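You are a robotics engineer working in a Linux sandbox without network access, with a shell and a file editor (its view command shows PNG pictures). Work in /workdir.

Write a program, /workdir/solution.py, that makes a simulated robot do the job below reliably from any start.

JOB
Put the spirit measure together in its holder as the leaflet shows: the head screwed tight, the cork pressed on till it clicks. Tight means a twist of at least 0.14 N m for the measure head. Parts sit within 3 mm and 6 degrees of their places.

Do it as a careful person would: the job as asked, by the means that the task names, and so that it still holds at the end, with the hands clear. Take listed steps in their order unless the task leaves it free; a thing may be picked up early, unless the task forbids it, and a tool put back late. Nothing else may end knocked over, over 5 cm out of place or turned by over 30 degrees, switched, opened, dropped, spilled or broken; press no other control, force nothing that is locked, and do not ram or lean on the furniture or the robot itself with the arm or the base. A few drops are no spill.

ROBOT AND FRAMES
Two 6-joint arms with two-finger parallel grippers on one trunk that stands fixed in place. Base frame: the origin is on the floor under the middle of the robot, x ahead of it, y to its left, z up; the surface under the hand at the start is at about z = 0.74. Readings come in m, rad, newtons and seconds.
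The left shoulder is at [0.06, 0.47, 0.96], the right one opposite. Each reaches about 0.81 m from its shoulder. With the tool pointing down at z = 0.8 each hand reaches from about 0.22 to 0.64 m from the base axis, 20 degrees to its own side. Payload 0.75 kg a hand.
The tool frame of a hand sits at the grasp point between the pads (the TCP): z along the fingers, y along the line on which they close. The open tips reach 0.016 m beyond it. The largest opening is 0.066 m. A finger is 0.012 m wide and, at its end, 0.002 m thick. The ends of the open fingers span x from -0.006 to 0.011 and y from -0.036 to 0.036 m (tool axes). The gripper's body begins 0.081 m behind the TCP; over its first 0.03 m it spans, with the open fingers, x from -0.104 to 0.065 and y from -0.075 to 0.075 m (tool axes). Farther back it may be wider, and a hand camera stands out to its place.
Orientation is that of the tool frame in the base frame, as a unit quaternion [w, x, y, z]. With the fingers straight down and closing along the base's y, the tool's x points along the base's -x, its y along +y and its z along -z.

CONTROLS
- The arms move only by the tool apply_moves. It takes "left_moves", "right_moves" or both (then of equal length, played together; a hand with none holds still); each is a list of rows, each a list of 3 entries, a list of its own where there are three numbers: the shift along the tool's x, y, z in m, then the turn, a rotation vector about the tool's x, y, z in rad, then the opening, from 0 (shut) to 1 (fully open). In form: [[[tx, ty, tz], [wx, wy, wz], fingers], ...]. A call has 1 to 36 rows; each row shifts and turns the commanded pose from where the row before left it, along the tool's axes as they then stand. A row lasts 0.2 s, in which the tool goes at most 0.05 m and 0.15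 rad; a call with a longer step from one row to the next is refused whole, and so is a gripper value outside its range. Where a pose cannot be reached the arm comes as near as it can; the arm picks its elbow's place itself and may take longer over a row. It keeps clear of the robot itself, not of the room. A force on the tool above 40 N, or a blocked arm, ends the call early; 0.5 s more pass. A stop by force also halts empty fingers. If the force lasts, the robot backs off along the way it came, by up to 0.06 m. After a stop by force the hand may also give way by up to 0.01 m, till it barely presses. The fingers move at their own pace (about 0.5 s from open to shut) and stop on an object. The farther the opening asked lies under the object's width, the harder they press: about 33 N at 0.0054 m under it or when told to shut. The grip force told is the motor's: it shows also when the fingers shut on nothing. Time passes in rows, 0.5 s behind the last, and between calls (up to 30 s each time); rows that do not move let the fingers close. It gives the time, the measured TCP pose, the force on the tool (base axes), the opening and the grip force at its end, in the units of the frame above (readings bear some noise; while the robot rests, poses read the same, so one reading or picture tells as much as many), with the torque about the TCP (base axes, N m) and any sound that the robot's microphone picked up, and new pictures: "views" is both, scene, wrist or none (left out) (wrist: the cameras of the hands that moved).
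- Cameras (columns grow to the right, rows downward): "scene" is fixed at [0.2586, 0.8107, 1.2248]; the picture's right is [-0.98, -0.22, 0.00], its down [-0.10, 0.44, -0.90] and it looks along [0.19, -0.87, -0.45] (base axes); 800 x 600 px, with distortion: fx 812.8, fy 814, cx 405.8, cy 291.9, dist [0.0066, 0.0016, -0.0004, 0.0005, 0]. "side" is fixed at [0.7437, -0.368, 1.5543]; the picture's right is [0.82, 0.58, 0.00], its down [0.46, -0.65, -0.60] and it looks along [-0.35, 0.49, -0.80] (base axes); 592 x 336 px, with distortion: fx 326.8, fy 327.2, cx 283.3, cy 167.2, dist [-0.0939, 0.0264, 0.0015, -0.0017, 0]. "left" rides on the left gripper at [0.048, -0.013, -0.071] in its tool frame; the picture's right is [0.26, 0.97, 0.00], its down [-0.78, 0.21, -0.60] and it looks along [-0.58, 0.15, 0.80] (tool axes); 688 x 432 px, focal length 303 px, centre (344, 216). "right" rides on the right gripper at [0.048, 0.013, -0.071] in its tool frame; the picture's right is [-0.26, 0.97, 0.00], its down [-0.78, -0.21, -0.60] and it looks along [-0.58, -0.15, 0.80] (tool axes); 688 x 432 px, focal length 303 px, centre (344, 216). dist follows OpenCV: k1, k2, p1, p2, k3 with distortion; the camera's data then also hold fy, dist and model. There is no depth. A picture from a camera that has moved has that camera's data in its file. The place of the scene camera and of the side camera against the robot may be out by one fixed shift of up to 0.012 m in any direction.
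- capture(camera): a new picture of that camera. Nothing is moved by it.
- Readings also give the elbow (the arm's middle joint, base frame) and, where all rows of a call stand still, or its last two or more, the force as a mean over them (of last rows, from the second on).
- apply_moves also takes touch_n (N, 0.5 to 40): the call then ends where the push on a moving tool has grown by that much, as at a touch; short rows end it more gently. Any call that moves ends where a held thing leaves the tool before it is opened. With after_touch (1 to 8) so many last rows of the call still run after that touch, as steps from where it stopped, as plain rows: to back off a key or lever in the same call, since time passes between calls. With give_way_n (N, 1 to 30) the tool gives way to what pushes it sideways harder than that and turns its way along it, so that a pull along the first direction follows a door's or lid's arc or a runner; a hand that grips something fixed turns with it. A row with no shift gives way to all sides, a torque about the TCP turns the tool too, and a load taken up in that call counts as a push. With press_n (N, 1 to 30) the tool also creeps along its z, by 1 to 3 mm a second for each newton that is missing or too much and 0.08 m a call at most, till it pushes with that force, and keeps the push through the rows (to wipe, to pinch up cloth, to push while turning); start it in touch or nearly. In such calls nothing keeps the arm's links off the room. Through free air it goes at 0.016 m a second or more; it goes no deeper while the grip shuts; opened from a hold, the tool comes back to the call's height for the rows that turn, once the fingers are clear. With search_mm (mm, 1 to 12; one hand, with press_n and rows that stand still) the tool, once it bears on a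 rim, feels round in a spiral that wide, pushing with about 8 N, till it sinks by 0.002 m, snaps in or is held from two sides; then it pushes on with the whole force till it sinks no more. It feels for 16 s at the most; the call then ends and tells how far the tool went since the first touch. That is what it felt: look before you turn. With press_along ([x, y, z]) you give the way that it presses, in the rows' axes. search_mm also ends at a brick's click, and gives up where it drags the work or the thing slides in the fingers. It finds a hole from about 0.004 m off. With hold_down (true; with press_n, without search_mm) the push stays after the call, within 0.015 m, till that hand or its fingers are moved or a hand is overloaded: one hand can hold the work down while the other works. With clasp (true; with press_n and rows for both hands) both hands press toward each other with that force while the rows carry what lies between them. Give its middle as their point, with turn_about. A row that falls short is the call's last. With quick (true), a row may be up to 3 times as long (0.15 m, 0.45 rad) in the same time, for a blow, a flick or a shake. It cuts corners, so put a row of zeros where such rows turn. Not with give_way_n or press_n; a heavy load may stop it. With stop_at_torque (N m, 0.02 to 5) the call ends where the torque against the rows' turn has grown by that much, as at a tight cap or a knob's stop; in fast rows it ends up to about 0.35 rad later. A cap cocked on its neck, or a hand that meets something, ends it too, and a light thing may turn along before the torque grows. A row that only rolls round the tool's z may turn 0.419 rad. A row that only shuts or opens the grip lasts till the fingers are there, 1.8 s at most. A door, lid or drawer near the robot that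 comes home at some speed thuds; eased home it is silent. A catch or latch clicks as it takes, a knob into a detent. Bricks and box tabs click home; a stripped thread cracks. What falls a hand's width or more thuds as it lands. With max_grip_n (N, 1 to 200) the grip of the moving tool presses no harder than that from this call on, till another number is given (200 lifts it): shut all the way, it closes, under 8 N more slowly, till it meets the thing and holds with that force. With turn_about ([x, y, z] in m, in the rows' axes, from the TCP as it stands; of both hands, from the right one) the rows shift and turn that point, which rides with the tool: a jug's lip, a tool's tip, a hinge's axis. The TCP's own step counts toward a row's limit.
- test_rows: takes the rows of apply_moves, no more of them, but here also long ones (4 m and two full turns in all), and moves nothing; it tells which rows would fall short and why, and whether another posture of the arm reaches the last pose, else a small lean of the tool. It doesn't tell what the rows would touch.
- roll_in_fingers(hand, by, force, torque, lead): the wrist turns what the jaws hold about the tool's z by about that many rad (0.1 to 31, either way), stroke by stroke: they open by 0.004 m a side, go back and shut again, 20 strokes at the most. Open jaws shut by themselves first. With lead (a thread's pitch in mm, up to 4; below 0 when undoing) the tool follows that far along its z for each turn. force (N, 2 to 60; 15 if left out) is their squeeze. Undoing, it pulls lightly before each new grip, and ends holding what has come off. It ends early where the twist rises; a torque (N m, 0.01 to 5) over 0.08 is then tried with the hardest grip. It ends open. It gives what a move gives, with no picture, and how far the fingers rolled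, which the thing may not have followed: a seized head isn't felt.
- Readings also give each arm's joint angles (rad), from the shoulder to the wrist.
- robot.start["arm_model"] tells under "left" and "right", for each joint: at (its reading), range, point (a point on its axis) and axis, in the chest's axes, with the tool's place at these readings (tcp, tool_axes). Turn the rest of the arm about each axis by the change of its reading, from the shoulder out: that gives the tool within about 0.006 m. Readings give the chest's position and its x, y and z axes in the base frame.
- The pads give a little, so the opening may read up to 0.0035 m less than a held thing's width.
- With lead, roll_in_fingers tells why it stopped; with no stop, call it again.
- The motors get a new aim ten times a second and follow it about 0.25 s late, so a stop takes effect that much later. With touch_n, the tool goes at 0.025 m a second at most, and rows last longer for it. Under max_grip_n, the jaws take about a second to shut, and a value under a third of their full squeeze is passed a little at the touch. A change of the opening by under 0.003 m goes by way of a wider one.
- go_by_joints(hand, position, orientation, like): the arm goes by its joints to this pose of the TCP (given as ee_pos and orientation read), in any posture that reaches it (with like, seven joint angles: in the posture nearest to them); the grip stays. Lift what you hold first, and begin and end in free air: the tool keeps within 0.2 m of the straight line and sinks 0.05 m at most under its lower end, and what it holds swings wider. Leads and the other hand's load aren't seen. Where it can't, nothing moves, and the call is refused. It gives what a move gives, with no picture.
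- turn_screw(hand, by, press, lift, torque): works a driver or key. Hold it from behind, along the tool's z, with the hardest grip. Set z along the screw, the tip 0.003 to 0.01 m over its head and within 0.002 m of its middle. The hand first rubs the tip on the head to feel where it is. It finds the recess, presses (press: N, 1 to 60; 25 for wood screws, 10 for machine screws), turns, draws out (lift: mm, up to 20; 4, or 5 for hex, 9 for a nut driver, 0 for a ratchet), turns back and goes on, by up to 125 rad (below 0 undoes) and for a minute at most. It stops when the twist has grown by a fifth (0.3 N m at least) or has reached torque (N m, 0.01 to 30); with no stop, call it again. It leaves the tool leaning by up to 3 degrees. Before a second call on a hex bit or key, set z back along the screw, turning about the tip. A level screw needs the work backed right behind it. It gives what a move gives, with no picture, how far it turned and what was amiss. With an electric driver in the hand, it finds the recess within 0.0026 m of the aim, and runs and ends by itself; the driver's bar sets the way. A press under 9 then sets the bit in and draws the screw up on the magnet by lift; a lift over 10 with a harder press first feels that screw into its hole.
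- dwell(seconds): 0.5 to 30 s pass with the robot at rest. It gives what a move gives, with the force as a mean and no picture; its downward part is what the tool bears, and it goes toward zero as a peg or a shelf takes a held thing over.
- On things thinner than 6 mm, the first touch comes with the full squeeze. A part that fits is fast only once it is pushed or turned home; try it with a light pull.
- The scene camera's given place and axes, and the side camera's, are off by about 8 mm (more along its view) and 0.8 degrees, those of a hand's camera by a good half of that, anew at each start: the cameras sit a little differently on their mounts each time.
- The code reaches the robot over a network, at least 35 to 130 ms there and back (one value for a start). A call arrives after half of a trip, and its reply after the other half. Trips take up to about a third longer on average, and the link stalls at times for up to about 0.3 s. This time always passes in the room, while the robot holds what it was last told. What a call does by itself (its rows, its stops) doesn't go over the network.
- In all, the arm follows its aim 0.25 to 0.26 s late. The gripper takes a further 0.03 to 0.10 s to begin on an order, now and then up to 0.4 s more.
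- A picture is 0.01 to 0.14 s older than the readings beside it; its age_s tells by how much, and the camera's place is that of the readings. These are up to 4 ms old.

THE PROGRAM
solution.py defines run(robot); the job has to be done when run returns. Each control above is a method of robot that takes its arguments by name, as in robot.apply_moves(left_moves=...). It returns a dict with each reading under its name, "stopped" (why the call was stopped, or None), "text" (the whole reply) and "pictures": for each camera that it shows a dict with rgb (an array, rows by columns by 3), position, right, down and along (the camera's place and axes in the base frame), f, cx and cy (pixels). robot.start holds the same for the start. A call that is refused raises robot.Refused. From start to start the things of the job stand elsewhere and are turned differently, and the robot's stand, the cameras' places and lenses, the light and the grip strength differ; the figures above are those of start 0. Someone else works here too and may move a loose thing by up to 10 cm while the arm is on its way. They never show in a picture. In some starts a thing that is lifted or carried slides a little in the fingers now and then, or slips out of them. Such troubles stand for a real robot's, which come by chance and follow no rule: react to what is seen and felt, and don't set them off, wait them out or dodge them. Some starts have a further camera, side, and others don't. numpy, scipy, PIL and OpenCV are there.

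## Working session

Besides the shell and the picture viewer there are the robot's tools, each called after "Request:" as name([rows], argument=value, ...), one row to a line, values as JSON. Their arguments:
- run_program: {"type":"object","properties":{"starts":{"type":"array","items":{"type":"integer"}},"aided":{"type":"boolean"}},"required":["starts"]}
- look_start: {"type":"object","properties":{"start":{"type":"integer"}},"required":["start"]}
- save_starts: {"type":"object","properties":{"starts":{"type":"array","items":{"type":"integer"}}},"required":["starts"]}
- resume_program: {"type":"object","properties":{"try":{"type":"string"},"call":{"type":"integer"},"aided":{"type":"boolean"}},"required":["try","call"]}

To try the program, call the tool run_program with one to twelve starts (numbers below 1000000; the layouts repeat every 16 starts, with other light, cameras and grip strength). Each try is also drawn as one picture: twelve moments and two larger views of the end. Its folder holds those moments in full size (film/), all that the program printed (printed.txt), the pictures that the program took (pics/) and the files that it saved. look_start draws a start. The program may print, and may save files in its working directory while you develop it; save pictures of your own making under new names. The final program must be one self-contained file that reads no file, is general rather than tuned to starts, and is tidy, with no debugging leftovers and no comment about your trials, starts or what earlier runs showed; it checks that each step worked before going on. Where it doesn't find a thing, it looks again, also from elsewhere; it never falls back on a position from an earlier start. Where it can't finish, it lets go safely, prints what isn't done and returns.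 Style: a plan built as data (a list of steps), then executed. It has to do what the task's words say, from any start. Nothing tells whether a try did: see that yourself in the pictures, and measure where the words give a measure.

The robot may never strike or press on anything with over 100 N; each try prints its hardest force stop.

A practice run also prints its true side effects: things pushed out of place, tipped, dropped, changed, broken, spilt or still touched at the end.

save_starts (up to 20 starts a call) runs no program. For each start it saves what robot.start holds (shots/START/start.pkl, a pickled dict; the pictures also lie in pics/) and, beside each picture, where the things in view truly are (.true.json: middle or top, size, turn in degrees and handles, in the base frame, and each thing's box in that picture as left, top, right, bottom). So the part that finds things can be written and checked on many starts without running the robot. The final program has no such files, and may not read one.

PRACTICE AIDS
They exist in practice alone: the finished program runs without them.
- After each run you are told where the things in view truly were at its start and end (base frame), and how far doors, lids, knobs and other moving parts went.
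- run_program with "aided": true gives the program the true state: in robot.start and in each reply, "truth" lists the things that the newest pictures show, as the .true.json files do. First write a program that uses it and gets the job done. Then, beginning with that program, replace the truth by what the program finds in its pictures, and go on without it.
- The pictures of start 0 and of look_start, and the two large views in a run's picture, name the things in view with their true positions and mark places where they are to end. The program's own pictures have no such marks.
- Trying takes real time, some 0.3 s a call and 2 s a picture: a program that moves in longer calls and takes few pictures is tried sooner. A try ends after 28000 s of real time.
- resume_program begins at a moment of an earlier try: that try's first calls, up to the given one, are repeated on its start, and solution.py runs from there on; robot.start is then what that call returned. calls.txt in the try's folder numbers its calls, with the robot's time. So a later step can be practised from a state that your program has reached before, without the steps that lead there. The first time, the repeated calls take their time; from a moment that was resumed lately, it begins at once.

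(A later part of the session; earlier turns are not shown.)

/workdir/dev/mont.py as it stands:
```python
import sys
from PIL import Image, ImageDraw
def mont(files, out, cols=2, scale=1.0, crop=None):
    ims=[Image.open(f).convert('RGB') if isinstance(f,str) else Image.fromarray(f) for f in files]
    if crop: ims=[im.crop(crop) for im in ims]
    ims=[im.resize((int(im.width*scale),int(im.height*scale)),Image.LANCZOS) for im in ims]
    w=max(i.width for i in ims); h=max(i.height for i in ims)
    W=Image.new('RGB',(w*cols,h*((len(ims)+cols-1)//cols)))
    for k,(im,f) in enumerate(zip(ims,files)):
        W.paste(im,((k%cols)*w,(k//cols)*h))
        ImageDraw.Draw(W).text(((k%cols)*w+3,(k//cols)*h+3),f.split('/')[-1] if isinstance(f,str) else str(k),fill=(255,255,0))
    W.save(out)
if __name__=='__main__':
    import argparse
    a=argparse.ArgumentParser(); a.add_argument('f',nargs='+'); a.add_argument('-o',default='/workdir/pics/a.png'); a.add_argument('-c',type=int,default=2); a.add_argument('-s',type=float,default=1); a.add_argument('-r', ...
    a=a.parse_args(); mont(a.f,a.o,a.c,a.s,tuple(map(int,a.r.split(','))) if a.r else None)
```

```bash
cd /workdir; ls runs/024_start27; cut -c1-220 runs/024_start27/log.txt | sed -n 1,120p
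```

```text
calls.txt
film
film.png
keep
log.txt
pics
printed.txt
rec.pkl
solution.py
search leaflet 0.6716658444657236
search board 0.6880863050282273
search seal 0.5918104337609332
search cork 0.6400666436245531
search head 0.6112720815007018
search plunger 0.593173895903269
search chamber 0.6291578665095174
search body 0.5714260367257272
search spring 0.38605897322235944
CHECK step 1 call 50 t 113.6 cpu 45
CHECK step 2 call 51 t 115.7 cpu 46
FIT body left 0.04 tilt 0.23 t 115.7
  sight body 0.7 [-0.4 -0.5  0. ]
  sight body 0.73 [-0.2  0.  -0.1]
  grip body True 0.0172 33.0
  watch 25 [-0.04 -0.19  0.05] own [-0.05  0.03  0.13]
  anchors 123/133 195/243 | body 0.56 154/233 118/238 moved [ 0.6 -0.4 -0.2] axis [-0.01  0.01] size [-0.8  1.8]
   TRUE body [0.482, 0.079, 0.827] -90.0 1 err [ 0.5 -2.3 -1.3] body err [ 0. -0. -0.] 1
  line_up 1 [-0.002  0.002  0.001] tilt 0.21
  anchors 138/148 166/204 | body 0.59 155/231 130/239 moved [ 0.1  0.1 -0. ] axis [-0. -0.] size [-0.8  1.2]
   TRUE body [0.48, 0.078, 0.819] -90.0 0 err [ 0.  -2.7 -0.4] body err [ 0. -0. -0.] 0
  down 10 0.3,-0.4,16,0 -0.4,0.4,13,0 -1.2,1.1,10,-2 -0.3,0.9,6,-4 -0.7,1.3,2,-4 -0.1,1.0,0,-3
  anchors 181/197 167/226 | body 0.59 165/235 121/233 moved [-0.4 -0.2  0.2] axis [ 0.01 -0.  ] size [-0.8 -1.1]
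   TRUE body [0.48, 0.08, 0.796] -90.0 0 err [ 0.5 -2.6 -0.9] body err [ 0. -0. -0.] 0
  in True [-0.2  0.9  0.4] axis [ 0.01 -0.  ] t 150.2
  anchors 150/162 183/228 | body 0.61 162/219 137/268 moved [ 0.  -0.1 -0.8] axis [ 0.01 -0.  ] size [-0.9 -0.2]
   TRUE body [0.48, 0.08, 0.795] -90.0 0 err [ 0.7 -2.8 -0.8] body err [ 0. -0. -0.] 0
SEATED (array([ 0. , -0.1, -0.8]), 0.01)
CHECK step 3 call 89 t 156.1 cpu 54
FIT spring right 0.54 tilt 0.73 t 156.1
  sight spring 0.58 [-0.6  0.8 -0.1]
  sight spring 0.55 [ 0.1 -0.1 -0.3]
  grip spring True 0.011 19.4
  watch 25 [-0.08  0.19  0.02] own [-0.08 -0.05  0.04]
  anchors 0/0 0/0 85/133 79/108 | spring 0.53 152/268 45/83 moved [1.9 2.3 0.8] axis [-0.    0.01] size [ 0.2 -0.4]
   TRUE spring [0.481, 0.083, 0.866] 128.0 1 err [ 0.6 -2.2 -0.5] body err [ 0.4 -2.7  0. ] 0
  line_up 0 [ 0.015 -0.     0.   ] tilt 0.71
  anchors 0/0 0/0 91/134 76/106 | spring 0.54 155/271 45/80 moved [-0.1 -0.1  0.1] axis [-0.    0.01] size [0.4 0.8]
   TRUE spring [0.481, 0.083, 0.866] 129.0 1 err [ 0.4 -2.4 -0.9] body err [ 0.4 -2.7  0. ] 0
  down 32 -1.4,-2.1,47,-0 1.1,0.4,52,4 0.7,-0.4,50,-0 -0.3,0.9,50,3 -0.5,0.7,46,3 -0.3,0.2,46,5 0.4,0.0,46,8 0.4,0.0,46,8
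  in False [ 0.4  0.  46. ] axis [-0.01  0.  ] t 219.8
  anchors 0/2 0/0 99/155 82/113 | spring 0.58 169/272 42/68 moved [-0.7  0.4  0.2] axis [0.04 0.03] size [1.5 1.4]
   TRUE spring [0.479, 0.076, 0.862] 128.0 3 err [-0.1 -1.5 -0.3] body err [-0.6 -1.7  0. ] 0
  line_up 1 [0.005 0.001 0.   ] tilt 0.73
  anchors 0/0 0/0 95/142 78/114 | spring 0.55 159/272 47/82 moved [-0.4 -0.1  0.3] axis [0.01 0.  ] size [1.5 1. ]
   TRUE spring [0.479, 0.079, 0.864] 128.0 1 err [-0.2 -1.6 -0.5] body err [-0.6 -1.7  0. ] 0
  down 21 -0.6,0.2,52,0 -1.0,-0.1,51,2 0.3,0.6,54,8 0.4,-0.3,50,8 0.3,-1.0,48,8 -0.8,0.2,49,8 -0.8,0.2,49,8
  in False [-0.8  0.2 48.5] axis [-0.01 -0.02] t 243.4
  anchors 0/0 0/0 97/149 85/120 | spring 0.51 151/271 41/78 moved [-0.  -0.   0.1] axis [0.01 0.  ] size [1.  0.8]
   TRUE spring [0.477, 0.08, 0.863] 128.0 0 err [-0.2 -1.8 -0.9] body err [-0.6 -1.7  0. ] 0
  line_up 0 [ 0.003 -0.004  0.   ] tilt 0.74
  anchors 0/0 0/0 96/143 87/120 | spring 0.52 161/271 38/77 moved [-0.1 -0.2  0.2] axis [ 0. -0.] size [1.7 1.1]
   TRUE spring [0.477, 0.081, 0.864] 128.0 0 err [ 0.  -2.1 -0.3] body err [-0.6 -1.7  0. ] 0
  down 27 1.1,0.8,55,0 -1.2,0.3,51,0 -0.3,0.4,51,2 1.5,0.1,51,6 -0.3,-1.0,47,4 -0.5,0.7,47,6 0.1,1.3,47,8 0.8,1.8,46,8
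  in False [ 1.6  2.4 46.3] axis [-0.02 -0.03] t 270.3
  anchors 0/0 0/0 91/132 86/127 | spring 0.49 157/270 33/74 moved [-0.4 -0.3  0. ] axis [0. 0.] size [1.9 0.9]
   TRUE spring [0.48, 0.081, 0.865] 128.0 0 err [ 0.4 -2.4 -0.7] body err [-0.6 -2.7  0. ] 0
  line_up 0 [ 0.    -0.004 -0.   ] tilt 0.74
  anchors 0/0 0/0 86/132 88/128 | spring 0.52 152/272 39/73 moved [-0.   0.  -0.1] axis [ 0. -0.] size [1.9 1.1]
   TRUE spring [0.48, 0.081, 0.866] 128.0 0 err [ 0.4 -2.1 -0.9] body err [-0.6 -2.7  0. ] 0
  down 19 0.1,-0.2,54,0 -0.7,-1.1,50,1 1.3,2.0,56,8 -0.2,-0.4,51,6 0.0,0.1,51,10 0.2,0.1,52,13 0.2,0.3,51,13 0.2,0.3,51,13
  in False [-0.6 -0.4 51.3] axis [-0.   -0.01] t 289.6
  anchors 0/0 0/0 90/137 96/131 | spring 0.52 158/270 43/82 moved [ 0.3 -0.2  0. ] axis [0.01 0.01] size [1.1 1.1]
   TRUE spring [0.478, 0.08, 0.866] 128.0 1 err [-0.  -2.2 -0.8] body err [-0.6 -2.7  0. ] 0
  line_up 0 [ 0.008 -0.009  0.   ] tilt 0.73
  anchors 0/0 0/0 89/137 95/131 | spring 0.51 157/272 41/83 moved [-0.  -0.   0.2] axis [0.01 0.01] size [ 1.7 -0.1]
   TRUE spring [0.478, 0.08, 0.867] 128.0 1 err [-0.1 -1.8 -1. ] body err [-0.6 -2.7  0. ] 0
  down 24 0.4,0.2,53,0 -0.3,-0.3,51,3 -1.3,-0.3,48,3 -0.0,0.3,50,0 0.7,-0.0,47,0 0.0,-0.7,43,0 0.5,-0.4,41,5
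  anchors 0/3 0/0 121/184 80/116 | spring 0.47 112/208 16/33 moved [ 0.5  0.3 -0.1] axis [-0.03 -0.04] size [0.7 0.7]
   TRUE spring [0.479, 0.08, 0.848] 128.0 2 err [ 0.4 -2.6 -0.7] body err [ 0.4 -2.7  0. ] 0
  in True [ 0.2  0.2 41.3] axis [-0.02 -0.03] t 314.1
  anchors 0/0 5/10 87/132 97/157 | spring 0.32 19/47 24/76 moved [-2.2 -1.7 30. ] axis [-0. -0.] size [-0.1 -0.5]
  anchors 0/0 5/10 87/132 97/157 | spring 0.17 35/147 24/230 moved [ 0.4 -0.3 -0.2] axis [-0.   -0.01] size [ 1.  -0.2]
   TRUE spring [0.48, 0.08, 0.805] 137.0 0 err [-1.9 -4.4 30. ] body err [ 0.4 -2.7  0. ] 0
SEATED (array([-2.2, -1.7, 30. ]), 0.0)
FIT spring left 0.15 tilt 0.35 t 317.8
  sight spring 0.25 [-1.9  2.8  0. ]
LOST spring
find again spring [np.float64(0.17973133788238882), np.float64(0.29195737581314235)] [[-1.      0.      0.    ]
 [ 0.4867  0.1082  0.7537]]
find again spring [np.float64(0.16888008756987252), np.float64(0.23024695968421363)] [[0.1736 0.9848 0.    ]
 [0.4661 0.0857 0.7537]]
find again spring [np.float64(0.23634383827214217), np.float64(0.32086441710104874)] [[-1.      0.      0.    ]
 [ 0.4985  0.125   0.7537]]
Traceback (most recent call last):
  File "solution.py", line 1997, in run
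    action(cell, *arguments)
    ~~~~~~^^^^^^^^^^^^^^^^^^
  File "solution.py", line 1795, in fit_part
    persist(cell, attempt, f"the {part.name} does not stay in its place")
    ~~~~~~~^^^^^^^^^^^^^^^^^^^^^^^^^^^^^^^^^^^^^^^^^^^^^^^^^^^^^^^^^^^^^^
  File "solution.py", line 1707, in persist
    if attempt():
       ~~~~~~~^^
  File "solution.py", line 1792, in attempt
    arm = bring(cell, part)
  File "solution.py", line 1744, in bring
    set_aside(cell, part)
    ~~~~~~~~~^^^^^^^^^^^^
  File "solution.py", line 1719, in set_aside
    raise Trouble(f"the {part.name} cannot be reached")
<run_path>.Trouble: the spring cannot be reached
```

```bash
cd /workdir/dev; cat fr3.py rec.py; cat mock.py | head -120; grep -n "" ../runs/024_start27/calls.txt | sed -n 120,135p | cut -c1-200
```

```text
"""joint commands and readings through a stretch of calls: fr3.py run side t0 t1"""
from dv import *
import rec,sys
np.set_printoptions(precision=1,suppress=True,linewidth=220,formatter={'float':lambda v:'%5.1f'%v})
from scipy.spatial.transform import Rotation as Ro
def series(d,side):
    L=rec.load('../runs/'+d); a=Arm(Still(rec.unpack(L[0][2])),side); aim=a.aim; out=[]
    for n,kw,r in L[1:]:
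        if not isinstance(r,dict) or side+'_ee_pos' not in r or n=='capture': continue
        rows=kw.get(side+'_moves',[]); a.read(r); C=[]
        for t,w,g in rows: aim=aim@twist(np.r_[t,w]); C.append(backward(aim))
        if r['stopped']: aim=forward(a.q+DROOP)
        out.append((r['time'],C,backward(aim),a.q.copy(),a.reading[:3,3].copy(),aim[:3,3].copy()))
    return out
if __name__=='__main__':
  d,side=sys.argv[1:3]; t0,t1=map(float,sys.argv[3:5]); S=[s for s in series(d,side) if t0<=s[0]<=t1 and s[1]]
  print(S[0][3])
  for p,s in zip(S,S[1:]): print('%.1f %d'%(s[0],len(s[1])),'dq',(s[3]-p[3])*1e3,'lead',(s[2]-s[3]-DROOP)*1e3,'dx',(s[4]-p[4])*1e3,'cmd',(s[5]-p[5])*1e3)
"""dev only: record every call of a try, replay it offline"""
import pickle, copy, os, time, numpy as np, cv2
def check(kw):
    for k in ('left_moves','right_moves'):
        if k in kw:
            A=np.array([np.r_[r[0],r[1],r[2]] for r in kw[k]],float)
            if not (np.isfinite(A).all() and 1<=len(A)<=36 and np.linalg.norm(A[:,:3],axis=1).max()<=.05 and np.linalg.norm(A[:,3:6],axis=1).max()<=.15 and A[:,6].min()>=0 and A[:,6].max()<=1): raise SystemExit(f'bad rows {A}')
class Recorder:
    def __init__(s, robot):
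        import resource
        try: resource.setrlimit(resource.RLIMIT_CPU,(900,900)); resource.setrlimit(resource.RLIMIT_DATA,(int(2.5e9),)*2)
        except Exception: pass
        s.robot=robot; s.Refused=robot.Refused; s.f=open('rec.pkl','wb'); s.n=0; s.far=0; s.t0=time.time(); s.start=robot.start; s.put('start',{},robot.start)
    def put(s,name,kw,r):
        if isinstance(r,dict):
            r=dict(r)
            if 'pictures' in r: r['pictures']={k:dict(p,rgb=cv2.imencode('.png',p['rgb'],[cv2.IMWRITE_PNG_COMPRESSION,1])[1]) for k,p in r['pictures'].items()}
        pickle.dump((name,kw,r),s.f); s.f.flush()
    def note(s,tag,**kw): s.put('note',kw,tag)
    def __getattr__(s,name):
        def call(**kw):
            s.n+=1; check(kw)
            if s.n>1500 or s.far>12 or time.time()-s.t0>3600 or time.process_time()>700: raise SystemExit('dev limit')
            try: r=getattr(s.robot,name)(**kw)
            except s.Refused as e: s.put(name,kw,'REFUSED '+str(e)); raise
            s.last=r; s.put(name,kw,r); s.far+='out of reach' in r.get('text',''); return r
        return call
def unpack(r):
    if isinstance(r,dict) and 'pictures' in r:
        r=dict(r); r['pictures']={k:dict(p,rgb=cv2.imdecode(p['rgb'],1)) for k,p in r['pictures'].items()}
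    return r
def load(run):
    import glob
    d=run if os.path.isdir(str(run)) else sorted(glob.glob(f'/workdir/runs/{int(run):03d}_*'))[0]
    out=[]
    with open(d+'/rec.pkl','rb') as f:
        while True:
            try: out.append(pickle.load(f))
            except (EOFError,pickle.UnpicklingError): return out
class End(BaseException): pass
class Replay:
    class Refused(Exception): pass
    def __init__(s,run,stop=None):
        s.log=[e for e in load(run) if e[0]!='note']; s.start=unpack(s.log[0][2]); s.n=0; s.stop=stop or len(s.log)
    def note(s,*a,**k): pass
    def __getattr__(s,name):
        def call(**kw):
            s.n+=1
            if s.n>=min(s.stop,len(s.log)): raise End('end of record')
            n,k,r=s.log[s.n]
            if n!=name or k.keys()!=kw.keys() or k.get('camera')!=kw.get('camera'): raise End(f'diverged at {s.n}: {n} {list(k)} / {name} {list(kw)}')
            if isinstance(r,str): raise s.Refused(r)
            return unpack(r)
        return call
"""dev only: kinematic stand-in for the robot"""
import pickle, numpy as np, lib
from lib import *
class Mock:
    class Refused(Exception): pass
    def __init__(s,start=0):
        s.start=pickle.load(open(f'/workdir/shots/{start}/start.pkl','rb')); s.t=0; s.A={k:Arm(s,k) for k in SIDES}; s.q={k:s.A[k].q.copy() for k in SIDES}; s.aim={k:s.A[k].aim.copy() for k in SIDES}; s.w={k:.066 for k in SIDES}; s.rows=0; s.calls=0
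    def reply(s,pics=()):
        r=dict(s.start,stopped=None,text='',time=round(s.t,1),pictures={k:s.start['pictures'][k] for k in pics}); s.calls+=1
        for k in SIDES:
            r[k+'_ee_pos']=np.round(forward(s.q[k])[:3,3]+s.A[k].shoulder,4); r[k+'_joint angles']=np.round(np.insert(s.q[k]*([-1,1,1,-1,1,-1] if k=='left' else 1),2,0),3); r[k+'_grip_width']=s.w[k]
        return r
    def apply_moves(s,**kw):
        for k in SIDES:
            for t,w,g in kw.get(k+'_moves',()):
                s.aim[k]=s.aim[k]@twist(np.r_[t,w]); c=backward(s.aim[k]); s.t+=.2; s.rows+=1
                if c[2]<.25 or c[4]<.1 or c[1]>1.22: print('MOCK limit',k,c)
                c=c-DROOP*.8; s.q[k]=np.clip(s.q[k],c-BACKLASH*1.25,c+BACKLASH*1.25); s.w[k]=g*.066
        s.t+=.6; return s.reply()
    def capture(s,camera): return s.reply([camera])
120:120 201.1 s apply_moves
121:121 201.8 s apply_moves
122:122 202.6 s apply_moves
123:123 203.3 s apply_moves
124:124 204.1 s apply_moves
125:125 204.8 s apply_moves
126:126 205.6 s apply_moves
127:127 206.3 s apply_moves
128:128 207.1 s apply_moves
129:129 207.8 s apply_moves
130:130 208.6 s apply_moves
131:131 209.3 s apply_moves
132:132 210.1 s apply_moves
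133:133 210.8 s apply_moves
134:134 211.6 s apply_moves
135:135 212.3 s apply_moves
```

```bash
cd /workdir; cut -c1-220 runs/024_start37/log.txt | sed -n 1,60p; echo; grep -n -A70 "FIT seal" runs/024_start29/log.txt | cut -c1-200 | grep -v TRUE | head -120
```

```text
search leaflet 0.6403701746399106
search board 0.8623164639542832
search seal 0.5861487094335133
search cork 0.575749428530977
search head 0.5737170420198379
search plunger 0.5050788229077542
search chamber 0.5800427439300894
search body 0.515435981058633
search spring 0.2050418948417266
find again spring [np.float64(0.2219844043825622), np.float64(0.3302494225775008)] [[ 0.5    -0.866   0.    ]
 [ 0.4265  0.0975  0.7457]]
CHECK step 1 call 59 t 124.2 cpu 48
CHECK step 2 call 60 t 126.1 cpu 49
FIT body left 0.13 tilt 0.48 t 126.1
  sight body 0.58 [-1.   0.1  0.4]
  sight body 0.59 [ 0.1  0.1 -0.1]
  grip body True 0.0173 20.7
  watch 25 [-0.04 -0.2   0.05] own [-0.06  0.05  0.1 ]
  anchors 52/58 142/217 | body 0.58 175/289 135/233 moved [ 0.3 -0.9 -1. ] axis [-0.01  0.02] size [-0.4  0.3]
   TRUE body [0.48, -0.022, 0.826] -89.0 1 err [ 2.2  1.6 -1.4] body err [ 0.  0. -0.] 1
  line_up 1 [-0.001  0.003  0.005] tilt 0.48
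  anchors 67/80 137/193 | body 0.57 184/291 118/221 moved [-0.7 -0.2 -0.1] axis [0.01 0.  ] size [-0.1  1.1]
   TRUE body [0.48, -0.021, 0.82] -89.0 1 err [ 1.9  1.6 -1.1] body err [ 0.  0. -0.] 1
  down 15 -0.7,0.5,14,-0 -0.8,0.1,11,-2 0.3,-0.6,9,-2 0.8,-0.6,8,-2 1.3,-0.6,5,2 0.7,0.1,-0,2
  anchors 150/181 137/210 | body 0.59 205/292 115/230 moved [-0.6  0.6  0.1] axis [0.02 0.  ] size [-0.7  0.2]
   TRUE body [0.48, -0.02, 0.796] -90.0 0 err [ 1.9  1.7 -0.8] body err [ 0.  0. -0.] 0
  in True [ 0.5  0.3 -0.1] axis [0. 0.] t 165.5
  anchors 122/152 148/211 | body 0.54 150/245 131/260 moved [-0.5 -0.2 -0.7] axis [0.01 0.01] size [-0.3 -0.1]
   TRUE body [0.48, -0.02, 0.795] -90.0 0 err [ 1.5  1.7 -0.7] body err [ 0.  0. -0.] 0
SEATED (array([-0.5, -0.2, -0.7]), 0.01)
CHECK step 3 call 102 t 171.7 cpu 56
Traceback (most recent call last):
  File "solution.py", line 1997, in run
    action(cell, *arguments)
    ~~~~~~^^^^^^^^^^^^^^^^^^
  File "solution.py", line 1795, in fit_part
    persist(cell, attempt, f"the {part.name} does not stay in its place")
    ~~~~~~~^^^^^^^^^^^^^^^^^^^^^^^^^^^^^^^^^^^^^^^^^^^^^^^^^^^^^^^^^^^^^^
  File "solution.py", line 1707, in persist
    if attempt():
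       ~~~~~~~^^
  File "solution.py", line 1792, in attempt
    arm = bring(cell, part)
  File "solution.py", line 1744, in bring
    set_aside(cell, part)
    ~~~~~~~~~^^^^^^^^^^^^
  File "solution.py", line 1719, in set_aside
    raise Trouble(f"the {part.name} cannot be reached")
<run_path>.Trouble: the spring cannot be reached


67:FIT seal right 0.5 tilt 0.73 t 312.4
68-  sight seal 0.78 [ 4.1 -1.2  0.1]
69-  sight seal 0.78 [0.3 0.2 0.2]
70-  grip seal True 0.0415 2.2
71-  watch 25 [-0.22  0.11  0.09] own [-0.04 -0.09  0.02]
72-  anchors 12/16 33/44 98/171 83/122 | seal 0.57 121/172 14/27 moved [-1.  -1.5  1.4] axis [0.01 0.01] size [2.  1.4]
74-  line_up 3 [-0.001  0.007  0.   ] tilt 0.74
75-  anchors 1/3 40/51 99/178 73/120 | seal 0.54 119/172 12/28 moved [ 0.1 -0.4  0.1] axis [-0.01 -0.01] size [1.8 1.1]
77-  down 30 -1.9,-1.6,49,-0 0.6,1.1,54,5 -1.3,0.3,50,0 1.1,-1.1,46,1 2.0,0.4,43,5 0.2,1.0,37,8 -2.0,-1.3,31,5
78-  anchors 70/107 54/64 148/290 44/118 | seal 0.09 15/106 0/20 moved [-0.  -0.   0.5] axis [0.06 0.21] size [ 0.5 -0. ]
80-  in False [-2.  -1.3 30.5] axis [-0.03 -0.02] t 386.1
81-  anchors 15/18 52/65 106/189 88/133 | seal 0.62 107/174 31/40 moved [ 1.   3.1 11.2] axis [-0.12 -0.35] size [ 2.2 -0.3]
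83-BAD GRIP the seal sits badly in the hand
84-  creep blocked 5.9
85-PUT DOWN seal [0.3644 0.0047 0.7552] [0.0019 0.004 ]
86:FIT seal left 1.22 tilt 0.23 t 408.7
87-  sight seal 0.82 [ 2.6 -5.  -0.8]
88-  sight seal 0.02 [ 0.4 -0.2  0. ]
89-LOST seal
90-find again seal [np.float64(0.7832981647752434)] [[0.     0.     1.    ]
91- [0.333  0.0557 0.74  ]]
92:FIT seal left 1.17 tilt 0.1 t 435.2
93-  sight seal 0.85 [-0.8  0.8 -0.7]
94-  sight seal 0.82 [-0.   0.2  0.1]
95-  grip seal False 0.0635 1.1
96-LOST seal
97-find again seal [np.float64(0.8014571625275838)] [[0.     0.     1.    ]
98- [0.3322 0.0566 0.74  ]]
99:FIT seal left 1.17 tilt 0.1 t 477.0
100-  sight seal 0.85 [ 0.1 -0.1 -0.7]
101-  sight seal 0.84 [-0.2 -0.1 -0.3]
102-  grip seal False 0.0629 0.1
103-LOST seal
104-find again seal [np.float64(0.7906804742527797)] [[0.     0.     1.    ]
105- [0.3321 0.0564 0.74  ]]
106:FIT seal left 1.17 tilt 0.1 t 521.4
107-  sight seal 0.85 [ 0.2  0.2 -0.6]
108-  sight seal 0.81 [-0.1 -0.1 -0.5]
109-  grip seal False 0.0639 2.7
110-LOST seal
111-find again seal [np.float64(0.7940230958010209)] [[0.     0.     1.    ]
112- [0.3322 0.0565 0.74  ]]
113-Traceback (most recent call last):
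114-  File "solution.py", line 1997, in run
115-    action(cell, *arguments)
116-    ~~~~~~^^^^^^^^^^^^^^^^^^
117-  File "solution.py", line 1795, in fit_part
118-    persist(cell, attempt, f"the {part.name} does not stay in its place")
119-    ~~~~~~~^^^^^^^^^^^^^^^^^^^^^^^^^^^^^^^^^^^^^^^^^^^^^^^^^^^^^^^^^^^^^^
120-  File "solution.py", line 1712, in persist
121-    raise Trouble(failure)
122-<run_path>.Trouble: the seal does not stay in its place
123-
```

```bash
cd /workdir/dev; python fr3.py 024_start27 right 183 222; sed -n 1,40p dv.py
```

```text
[  1.0   0.9   1.0  -0.3   0.7   0.4]
193.6 1 dq [  0.2  -0.9   4.9  -0.5  -1.0   0.7] lead [ -1.5 -14.5   3.4  -0.3  -6.4  -0.6] dx [ -0.6  -0.7  -1.3] cmd [  3.5  -0.5  -1.5]
194.4 1 dq [ -0.5  -0.2   0.3   0.4  -7.2  -0.7] lead [ -2.5  -3.0   2.0  -2.9  -9.4   2.4] dx [  0.6   0.9   0.8] cmd [  1.3   0.3  -6.0]
195.1 1 dq [ -0.2   0.3  -0.7  -1.5   0.8   2.6] lead [ -3.7  -9.5   0.7   2.9  -2.8  -5.9] dx [  0.3  -0.2   0.0] cmd [  0.4  -0.7   4.0]
195.9 1 dq [ -1.6   1.1  -2.9   2.3   4.8  -4.2] lead [ -3.2 -13.5   1.1   3.6  -2.7  -5.8] dx [  0.7  -0.8  -0.2] cmd [  0.5  -0.4   2.3]
196.6 1 dq [ -0.5  -0.9  15.9   0.1  -8.2  -0.3] lead [ -3.6 -15.1   2.4  -0.8  -8.9  -0.3] dx [ -1.4  -2.0  -5.0] cmd [ -0.4  -1.5  -3.6]
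197.4 1 dq [ -0.1   0.1  -0.6   0.3   0.4  -0.4] lead [ -3.3  -6.9 -11.7   1.0  -3.2  -2.6] dx [  0.1   0.0   0.1] cmd [  1.0   1.5  -0.4]
198.1 1 dq [ -0.3   0.1 -12.1   1.0   3.8  -1.3] lead [ -2.9   1.3 -13.8   2.1  -1.3  -3.7] dx [  1.5   1.7   4.4] cmd [  0.9   1.4  -0.5]
198.8 1 dq [ -0.2  -0.5   1.0  -0.7  -2.5   0.9] lead [ -2.2   3.4 -13.9   1.3  -1.2  -2.6] dx [  0.2   0.1   0.2] cmd [ -0.2   0.2  -1.2]
199.6 1 dq [ -0.1   0.1  -0.6   0.3   0.4  -0.4] lead [ -1.3   3.7 -10.0  -0.9  -5.0   0.6] dx [  0.1   0.0   0.1] cmd [ -0.4   0.0  -1.2]
200.3 1 dq [ -0.1  -0.5   2.7  -2.7  -7.2   0.8] lead [ -0.4   4.7  -9.7  -0.4  -0.9   2.7] dx [  0.4   0.4   0.1] cmd [ -0.5   0.1  -1.2]
201.1 1 dq [ -0.4   0.4   3.9   0.3  -1.5   2.2] lead [  0.9   1.9  -7.4  -3.0  -3.0   3.7] dx [ -0.3  -0.7  -1.7] cmd [ -0.8  -0.2  -0.5]
201.8 1 dq [ -0.2  -0.8   2.3  -0.4  -2.5   0.4] lead [  2.1   2.8  -8.2  -4.2  -1.7   5.5] dx [  0.0  -0.1  -0.1] cmd [ -0.5   0.2  -0.5]
202.6 1 dq [  0.0   0.3   0.0  -2.1  -0.3   5.2] lead [  3.1   2.6  -6.7  -3.7  -2.6   2.6] dx [  0.2  -0.1  -0.1] cmd [ -0.5   0.2  -0.5]
203.3 1 dq [  0.6  -0.3   0.7  -2.7  -0.3   3.1] lead [  3.9   3.0  -5.7  -3.0  -3.7   2.5] dx [ -0.1   0.0   0.0] cmd [ -0.7   0.3  -0.5]
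204.1 1 dq [  0.1   0.0   0.7  -0.4  -0.6   0.5] lead [  4.9   3.2  -5.2  -4.3  -4.1   4.5] dx [ -0.1   0.0  -0.2] cmd [ -0.6   0.3  -0.5]
204.8 1 dq [  2.2   0.3   1.4  -3.1  -1.7   5.2] lead [  3.8   3.5  -5.9  -2.8  -3.4   1.7] dx [ -1.0   0.7  -0.5] cmd [ -0.5   0.3  -0.5]
205.6 1 dq [  0.1   0.9  -2.3   1.1   3.3  -1.4] lead [  3.2   3.5  -1.4  -4.7  -9.9   3.8] dx [ -0.1   0.0  -0.1] cmd [  0.2  -0.2  -1.2]
206.3 1 dq [  0.2  -0.5   2.1  -2.8  -5.5   3.1] lead [  2.4   5.7  -2.5  -2.4  -7.1   1.2] dx [  0.2   0.4   0.2] cmd [  0.3  -0.1  -1.2]
207.1 1 dq [  0.2   0.2  -0.1  -0.3  -0.0   0.4] lead [  1.4   4.4   1.4  -2.4  -9.8   0.9] dx [ -0.1   0.1  -0.1] cmd [  0.1  -0.5  -0.5]
207.8 1 dq [  0.0   0.1   0.1  -0.1  -0.2   0.1] lead [  0.5   3.1   5.2  -2.5 -12.5   0.7] dx [  0.0   0.0  -0.1] cmd [  0.2  -0.6  -0.5]
208.6 1 dq [  0.0  -0.7   4.7  -1.2  -7.8   1.5] lead [ -0.5   2.7   4.4  -1.5  -7.6  -0.9] dx [ -0.1   0.3  -0.5] cmd [  0.2  -0.6  -0.5]
209.3 1 dq [  0.1   0.6   7.0  -3.8  -5.7   1.6] lead [ -2.0   0.3   2.7   2.3  -5.6  -3.0] dx [ -0.4  -0.7  -2.5] cmd [  0.3  -0.9  -0.5]
210.1 1 dq [  0.0   0.0   0.0   0.0   0.0   0.0] lead [ -3.3   0.9   3.4   3.1  -7.2  -4.4] dx [  0.0   0.0   0.0] cmd [  0.6  -0.4  -0.5]
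210.8 1 dq [ -0.8  -0.4   2.3   0.8  -5.1  -1.2] lead [ -3.8   1.9   1.8   3.2  -3.7  -4.6] dx [  0.3   0.1  -0.1] cmd [  0.6  -0.4  -0.5]
211.6 1 dq [ -0.5   0.3  -0.7   2.7   0.3  -3.1] lead [ -4.5   1.4   5.0   0.8  -6.4  -2.3] dx [  0.1   0.0   0.0] cmd [  0.4  -0.6  -0.6]
212.3 1 dq [ -0.8   0.2   2.2  -0.7  -6.0   2.5] lead [ -4.6   0.7   5.5   1.6  -2.8  -5.4] dx [  0.5   0.1  -0.3] cmd [  0.3  -0.5  -0.5]
213.1 1 dq [ -0.6  -0.1   1.2   1.7  -2.4  -2.3] lead [ -4.7  -1.1   9.7  -0.9  -4.0  -2.3] dx [  0.1   0.0  -0.2] cmd [ -0.0  -0.7  -0.5]
213.8 1 dq [ -0.3  -5.1  12.6  -2.4 -13.3   2.8] lead [ -5.1   2.2   2.5   0.6   5.7  -4.3] dx [ -0.4  -0.3  -0.1] cmd [ -0.0  -0.7  -0.5]
214.6 1 dq [ -0.0   0.7  -1.5  -0.9   1.2   1.8] lead [ -6.0   0.4   7.7   1.4   1.7  -6.2] dx [  0.2   0.0   0.0] cmd [  0.2  -0.6  -0.5]
215.3 1 dq [ -0.9  -3.5   7.2   1.0  -4.9  -1.6] lead [ -5.8   2.7   4.7  -0.2   3.5  -4.3] dx [ -0.2  -0.7   0.0] cmd [  0.1  -0.6  -0.5]
216.1 1 dq [ -0.4   1.1  -3.0   2.0   3.6  -2.6] lead [ -6.0   3.4   8.6  -2.7  -2.8  -1.3] dx [  0.2  -0.1   0.0] cmd [  0.3  -0.1  -1.2]
216.8 1 dq [ -0.3  -0.1   0.2   0.2  -0.2  -0.4] lead [ -5.9   5.2   9.2  -3.8  -5.0   0.0] dx [  0.1  -0.1   0.0] cmd [  0.1  -0.0  -1.1]
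217.6 1 dq [ -0.1  -0.7   2.3  -1.3  -3.4   1.6] lead [ -4.9   9.5   2.8  -3.1  -0.8  -0.4] dx [  0.1   0.0   0.0] cmd [ -0.1   0.7  -0.8]
218.3 1 dq [ -0.3  -1.5   3.7  -1.6  -4.3   2.6] lead [ -3.6   8.7   3.4  -3.5   1.7  -0.3] dx [  0.1  -0.2   0.0] cmd [ -0.7  -0.1  -0.0]
219.1 1 dq [  0.2  -0.5   3.0  -4.9  -5.3   1.2] lead [ -4.3   7.1   4.5   1.1   5.0  -1.3] dx [  0.2   0.1  -0.1] cmd [ -0.1  -0.6   0.0]
219.8 1 dq [  0.0  -0.1  -0.1   0.1   0.2  -0.1] lead [ -4.8   8.2   2.8   1.9   5.5  -2.4] dx [  0.0   0.0   0.1] cmd [  0.3   0.0  -0.0]
221.0 3 dq [  0.6   1.0 -43.2  19.6  76.3 -21.5] lead [  2.6 -13.0  -3.6   1.5  -1.6  -2.0] dx [ -0.3  -2.0   7.7] cmd [ -2.1   4.6  25.5]
221.7 1 dq [  0.2   0.1 -11.5   7.3  20.4  -9.3] lead [  2.8 -20.0  -6.3   0.9  -1.6  -1.1] dx [ -0.5  -0.4   2.1] cmd [ -0.0   0.4   8.0]
"""dev drawing helpers"""
from lib import *
from mont import mont
import pickle,json,glob,time
np.set_printoptions(precision=4,suppress=True,linewidth=200)
def show(pic,sights,size=320,pad=20,gamma=.7,text=None,whole=False):
    U=[s.trace(2.5).pixels for s in sights]; A=np.vstack(U+[np.zeros((0,2))]); h,w=pic.cover.shape
    if not len(A) or whole: A=np.array([[0,0],[w,h]])
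    lo=np.maximum(A.min(0)-pad,0).astype(int); hi=np.minimum(A.max(0)+pad,[w,h]).astype(int); zoom=size/max(hi-lo)
    im=cv2.resize((255*(pic.image[lo[1]:hi[1],lo[0]:hi[0]]/255)**gamma).astype(np.uint8),None,fx=zoom,fy=zoom,interpolation=cv2.INTER_CUBIC)
    for k,u in enumerate(U):
        for p in (u-lo+.5)*zoom-.5: cv2.circle(im,(int(p[0]*16),int(p[1]*16)),12,[(0,255,0),(255,0,255),(255,255,0),(0,255,255)][k%4],-1,cv2.LINE_AA,4)
    if text: cv2.putText(im,text,(22,12),0,.42,(255,255,255))
    return im
def shot(s): return pickle.load(open(f'/workdir/shots/{s}/start.pkl','rb'))
def truth(s):
    d={}
    for f in glob.glob(f'/workdir/shots/{s%16}/pics/*.true.json'):
        for t in json.load(open(f))['things']: d[t['name'].split()[-1]]=t
    return d
import rec
class Still:
    class Refused(Exception): pass
    def __init__(s,start): s.start=start
def rundir(s,runs=(11,12)):
    return [d for r in runs for d in glob.glob(f'/workdir/runs/{r:03d}_start{s}')][0]
def survey(s):
    L=rec.load(rundir(s)); c=Cell(Still(rec.unpack(L[0][2]))); x=[k['x'] for n,k,r in L if n=='note'][0]
    for i,a in enumerate(c.arms): a.errors=x[18*i:18*i+18]
    c.places['holder']=standing(*x[36:]); P=[]
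    for n,k,r in L:
        if n=='apply_moves':
            for a in c.arms: a.read(r)
        if n=='capture': P.append(c.picture(k['camera'],rec.unpack(r)['pictures'][k['camera']]))
    return c,P
HEIGHT=dict(body=.094,spring=.022,plunger=.046,seal=.005,chamber=.036,head=.051,cork=.024,board=.023)
def true_places(s):
    T={}
    for k,t in truth(s).items():
        if k in HEIGHT: T[k]=standing(*t['centre'][:2],np.radians(t['yaw']-90*(k=='body')),round(t['centre'][2]-HEIGHT[k]/2-.74,3)*(t['centre'][2]-HEIGHT[k]/2>.743))
```

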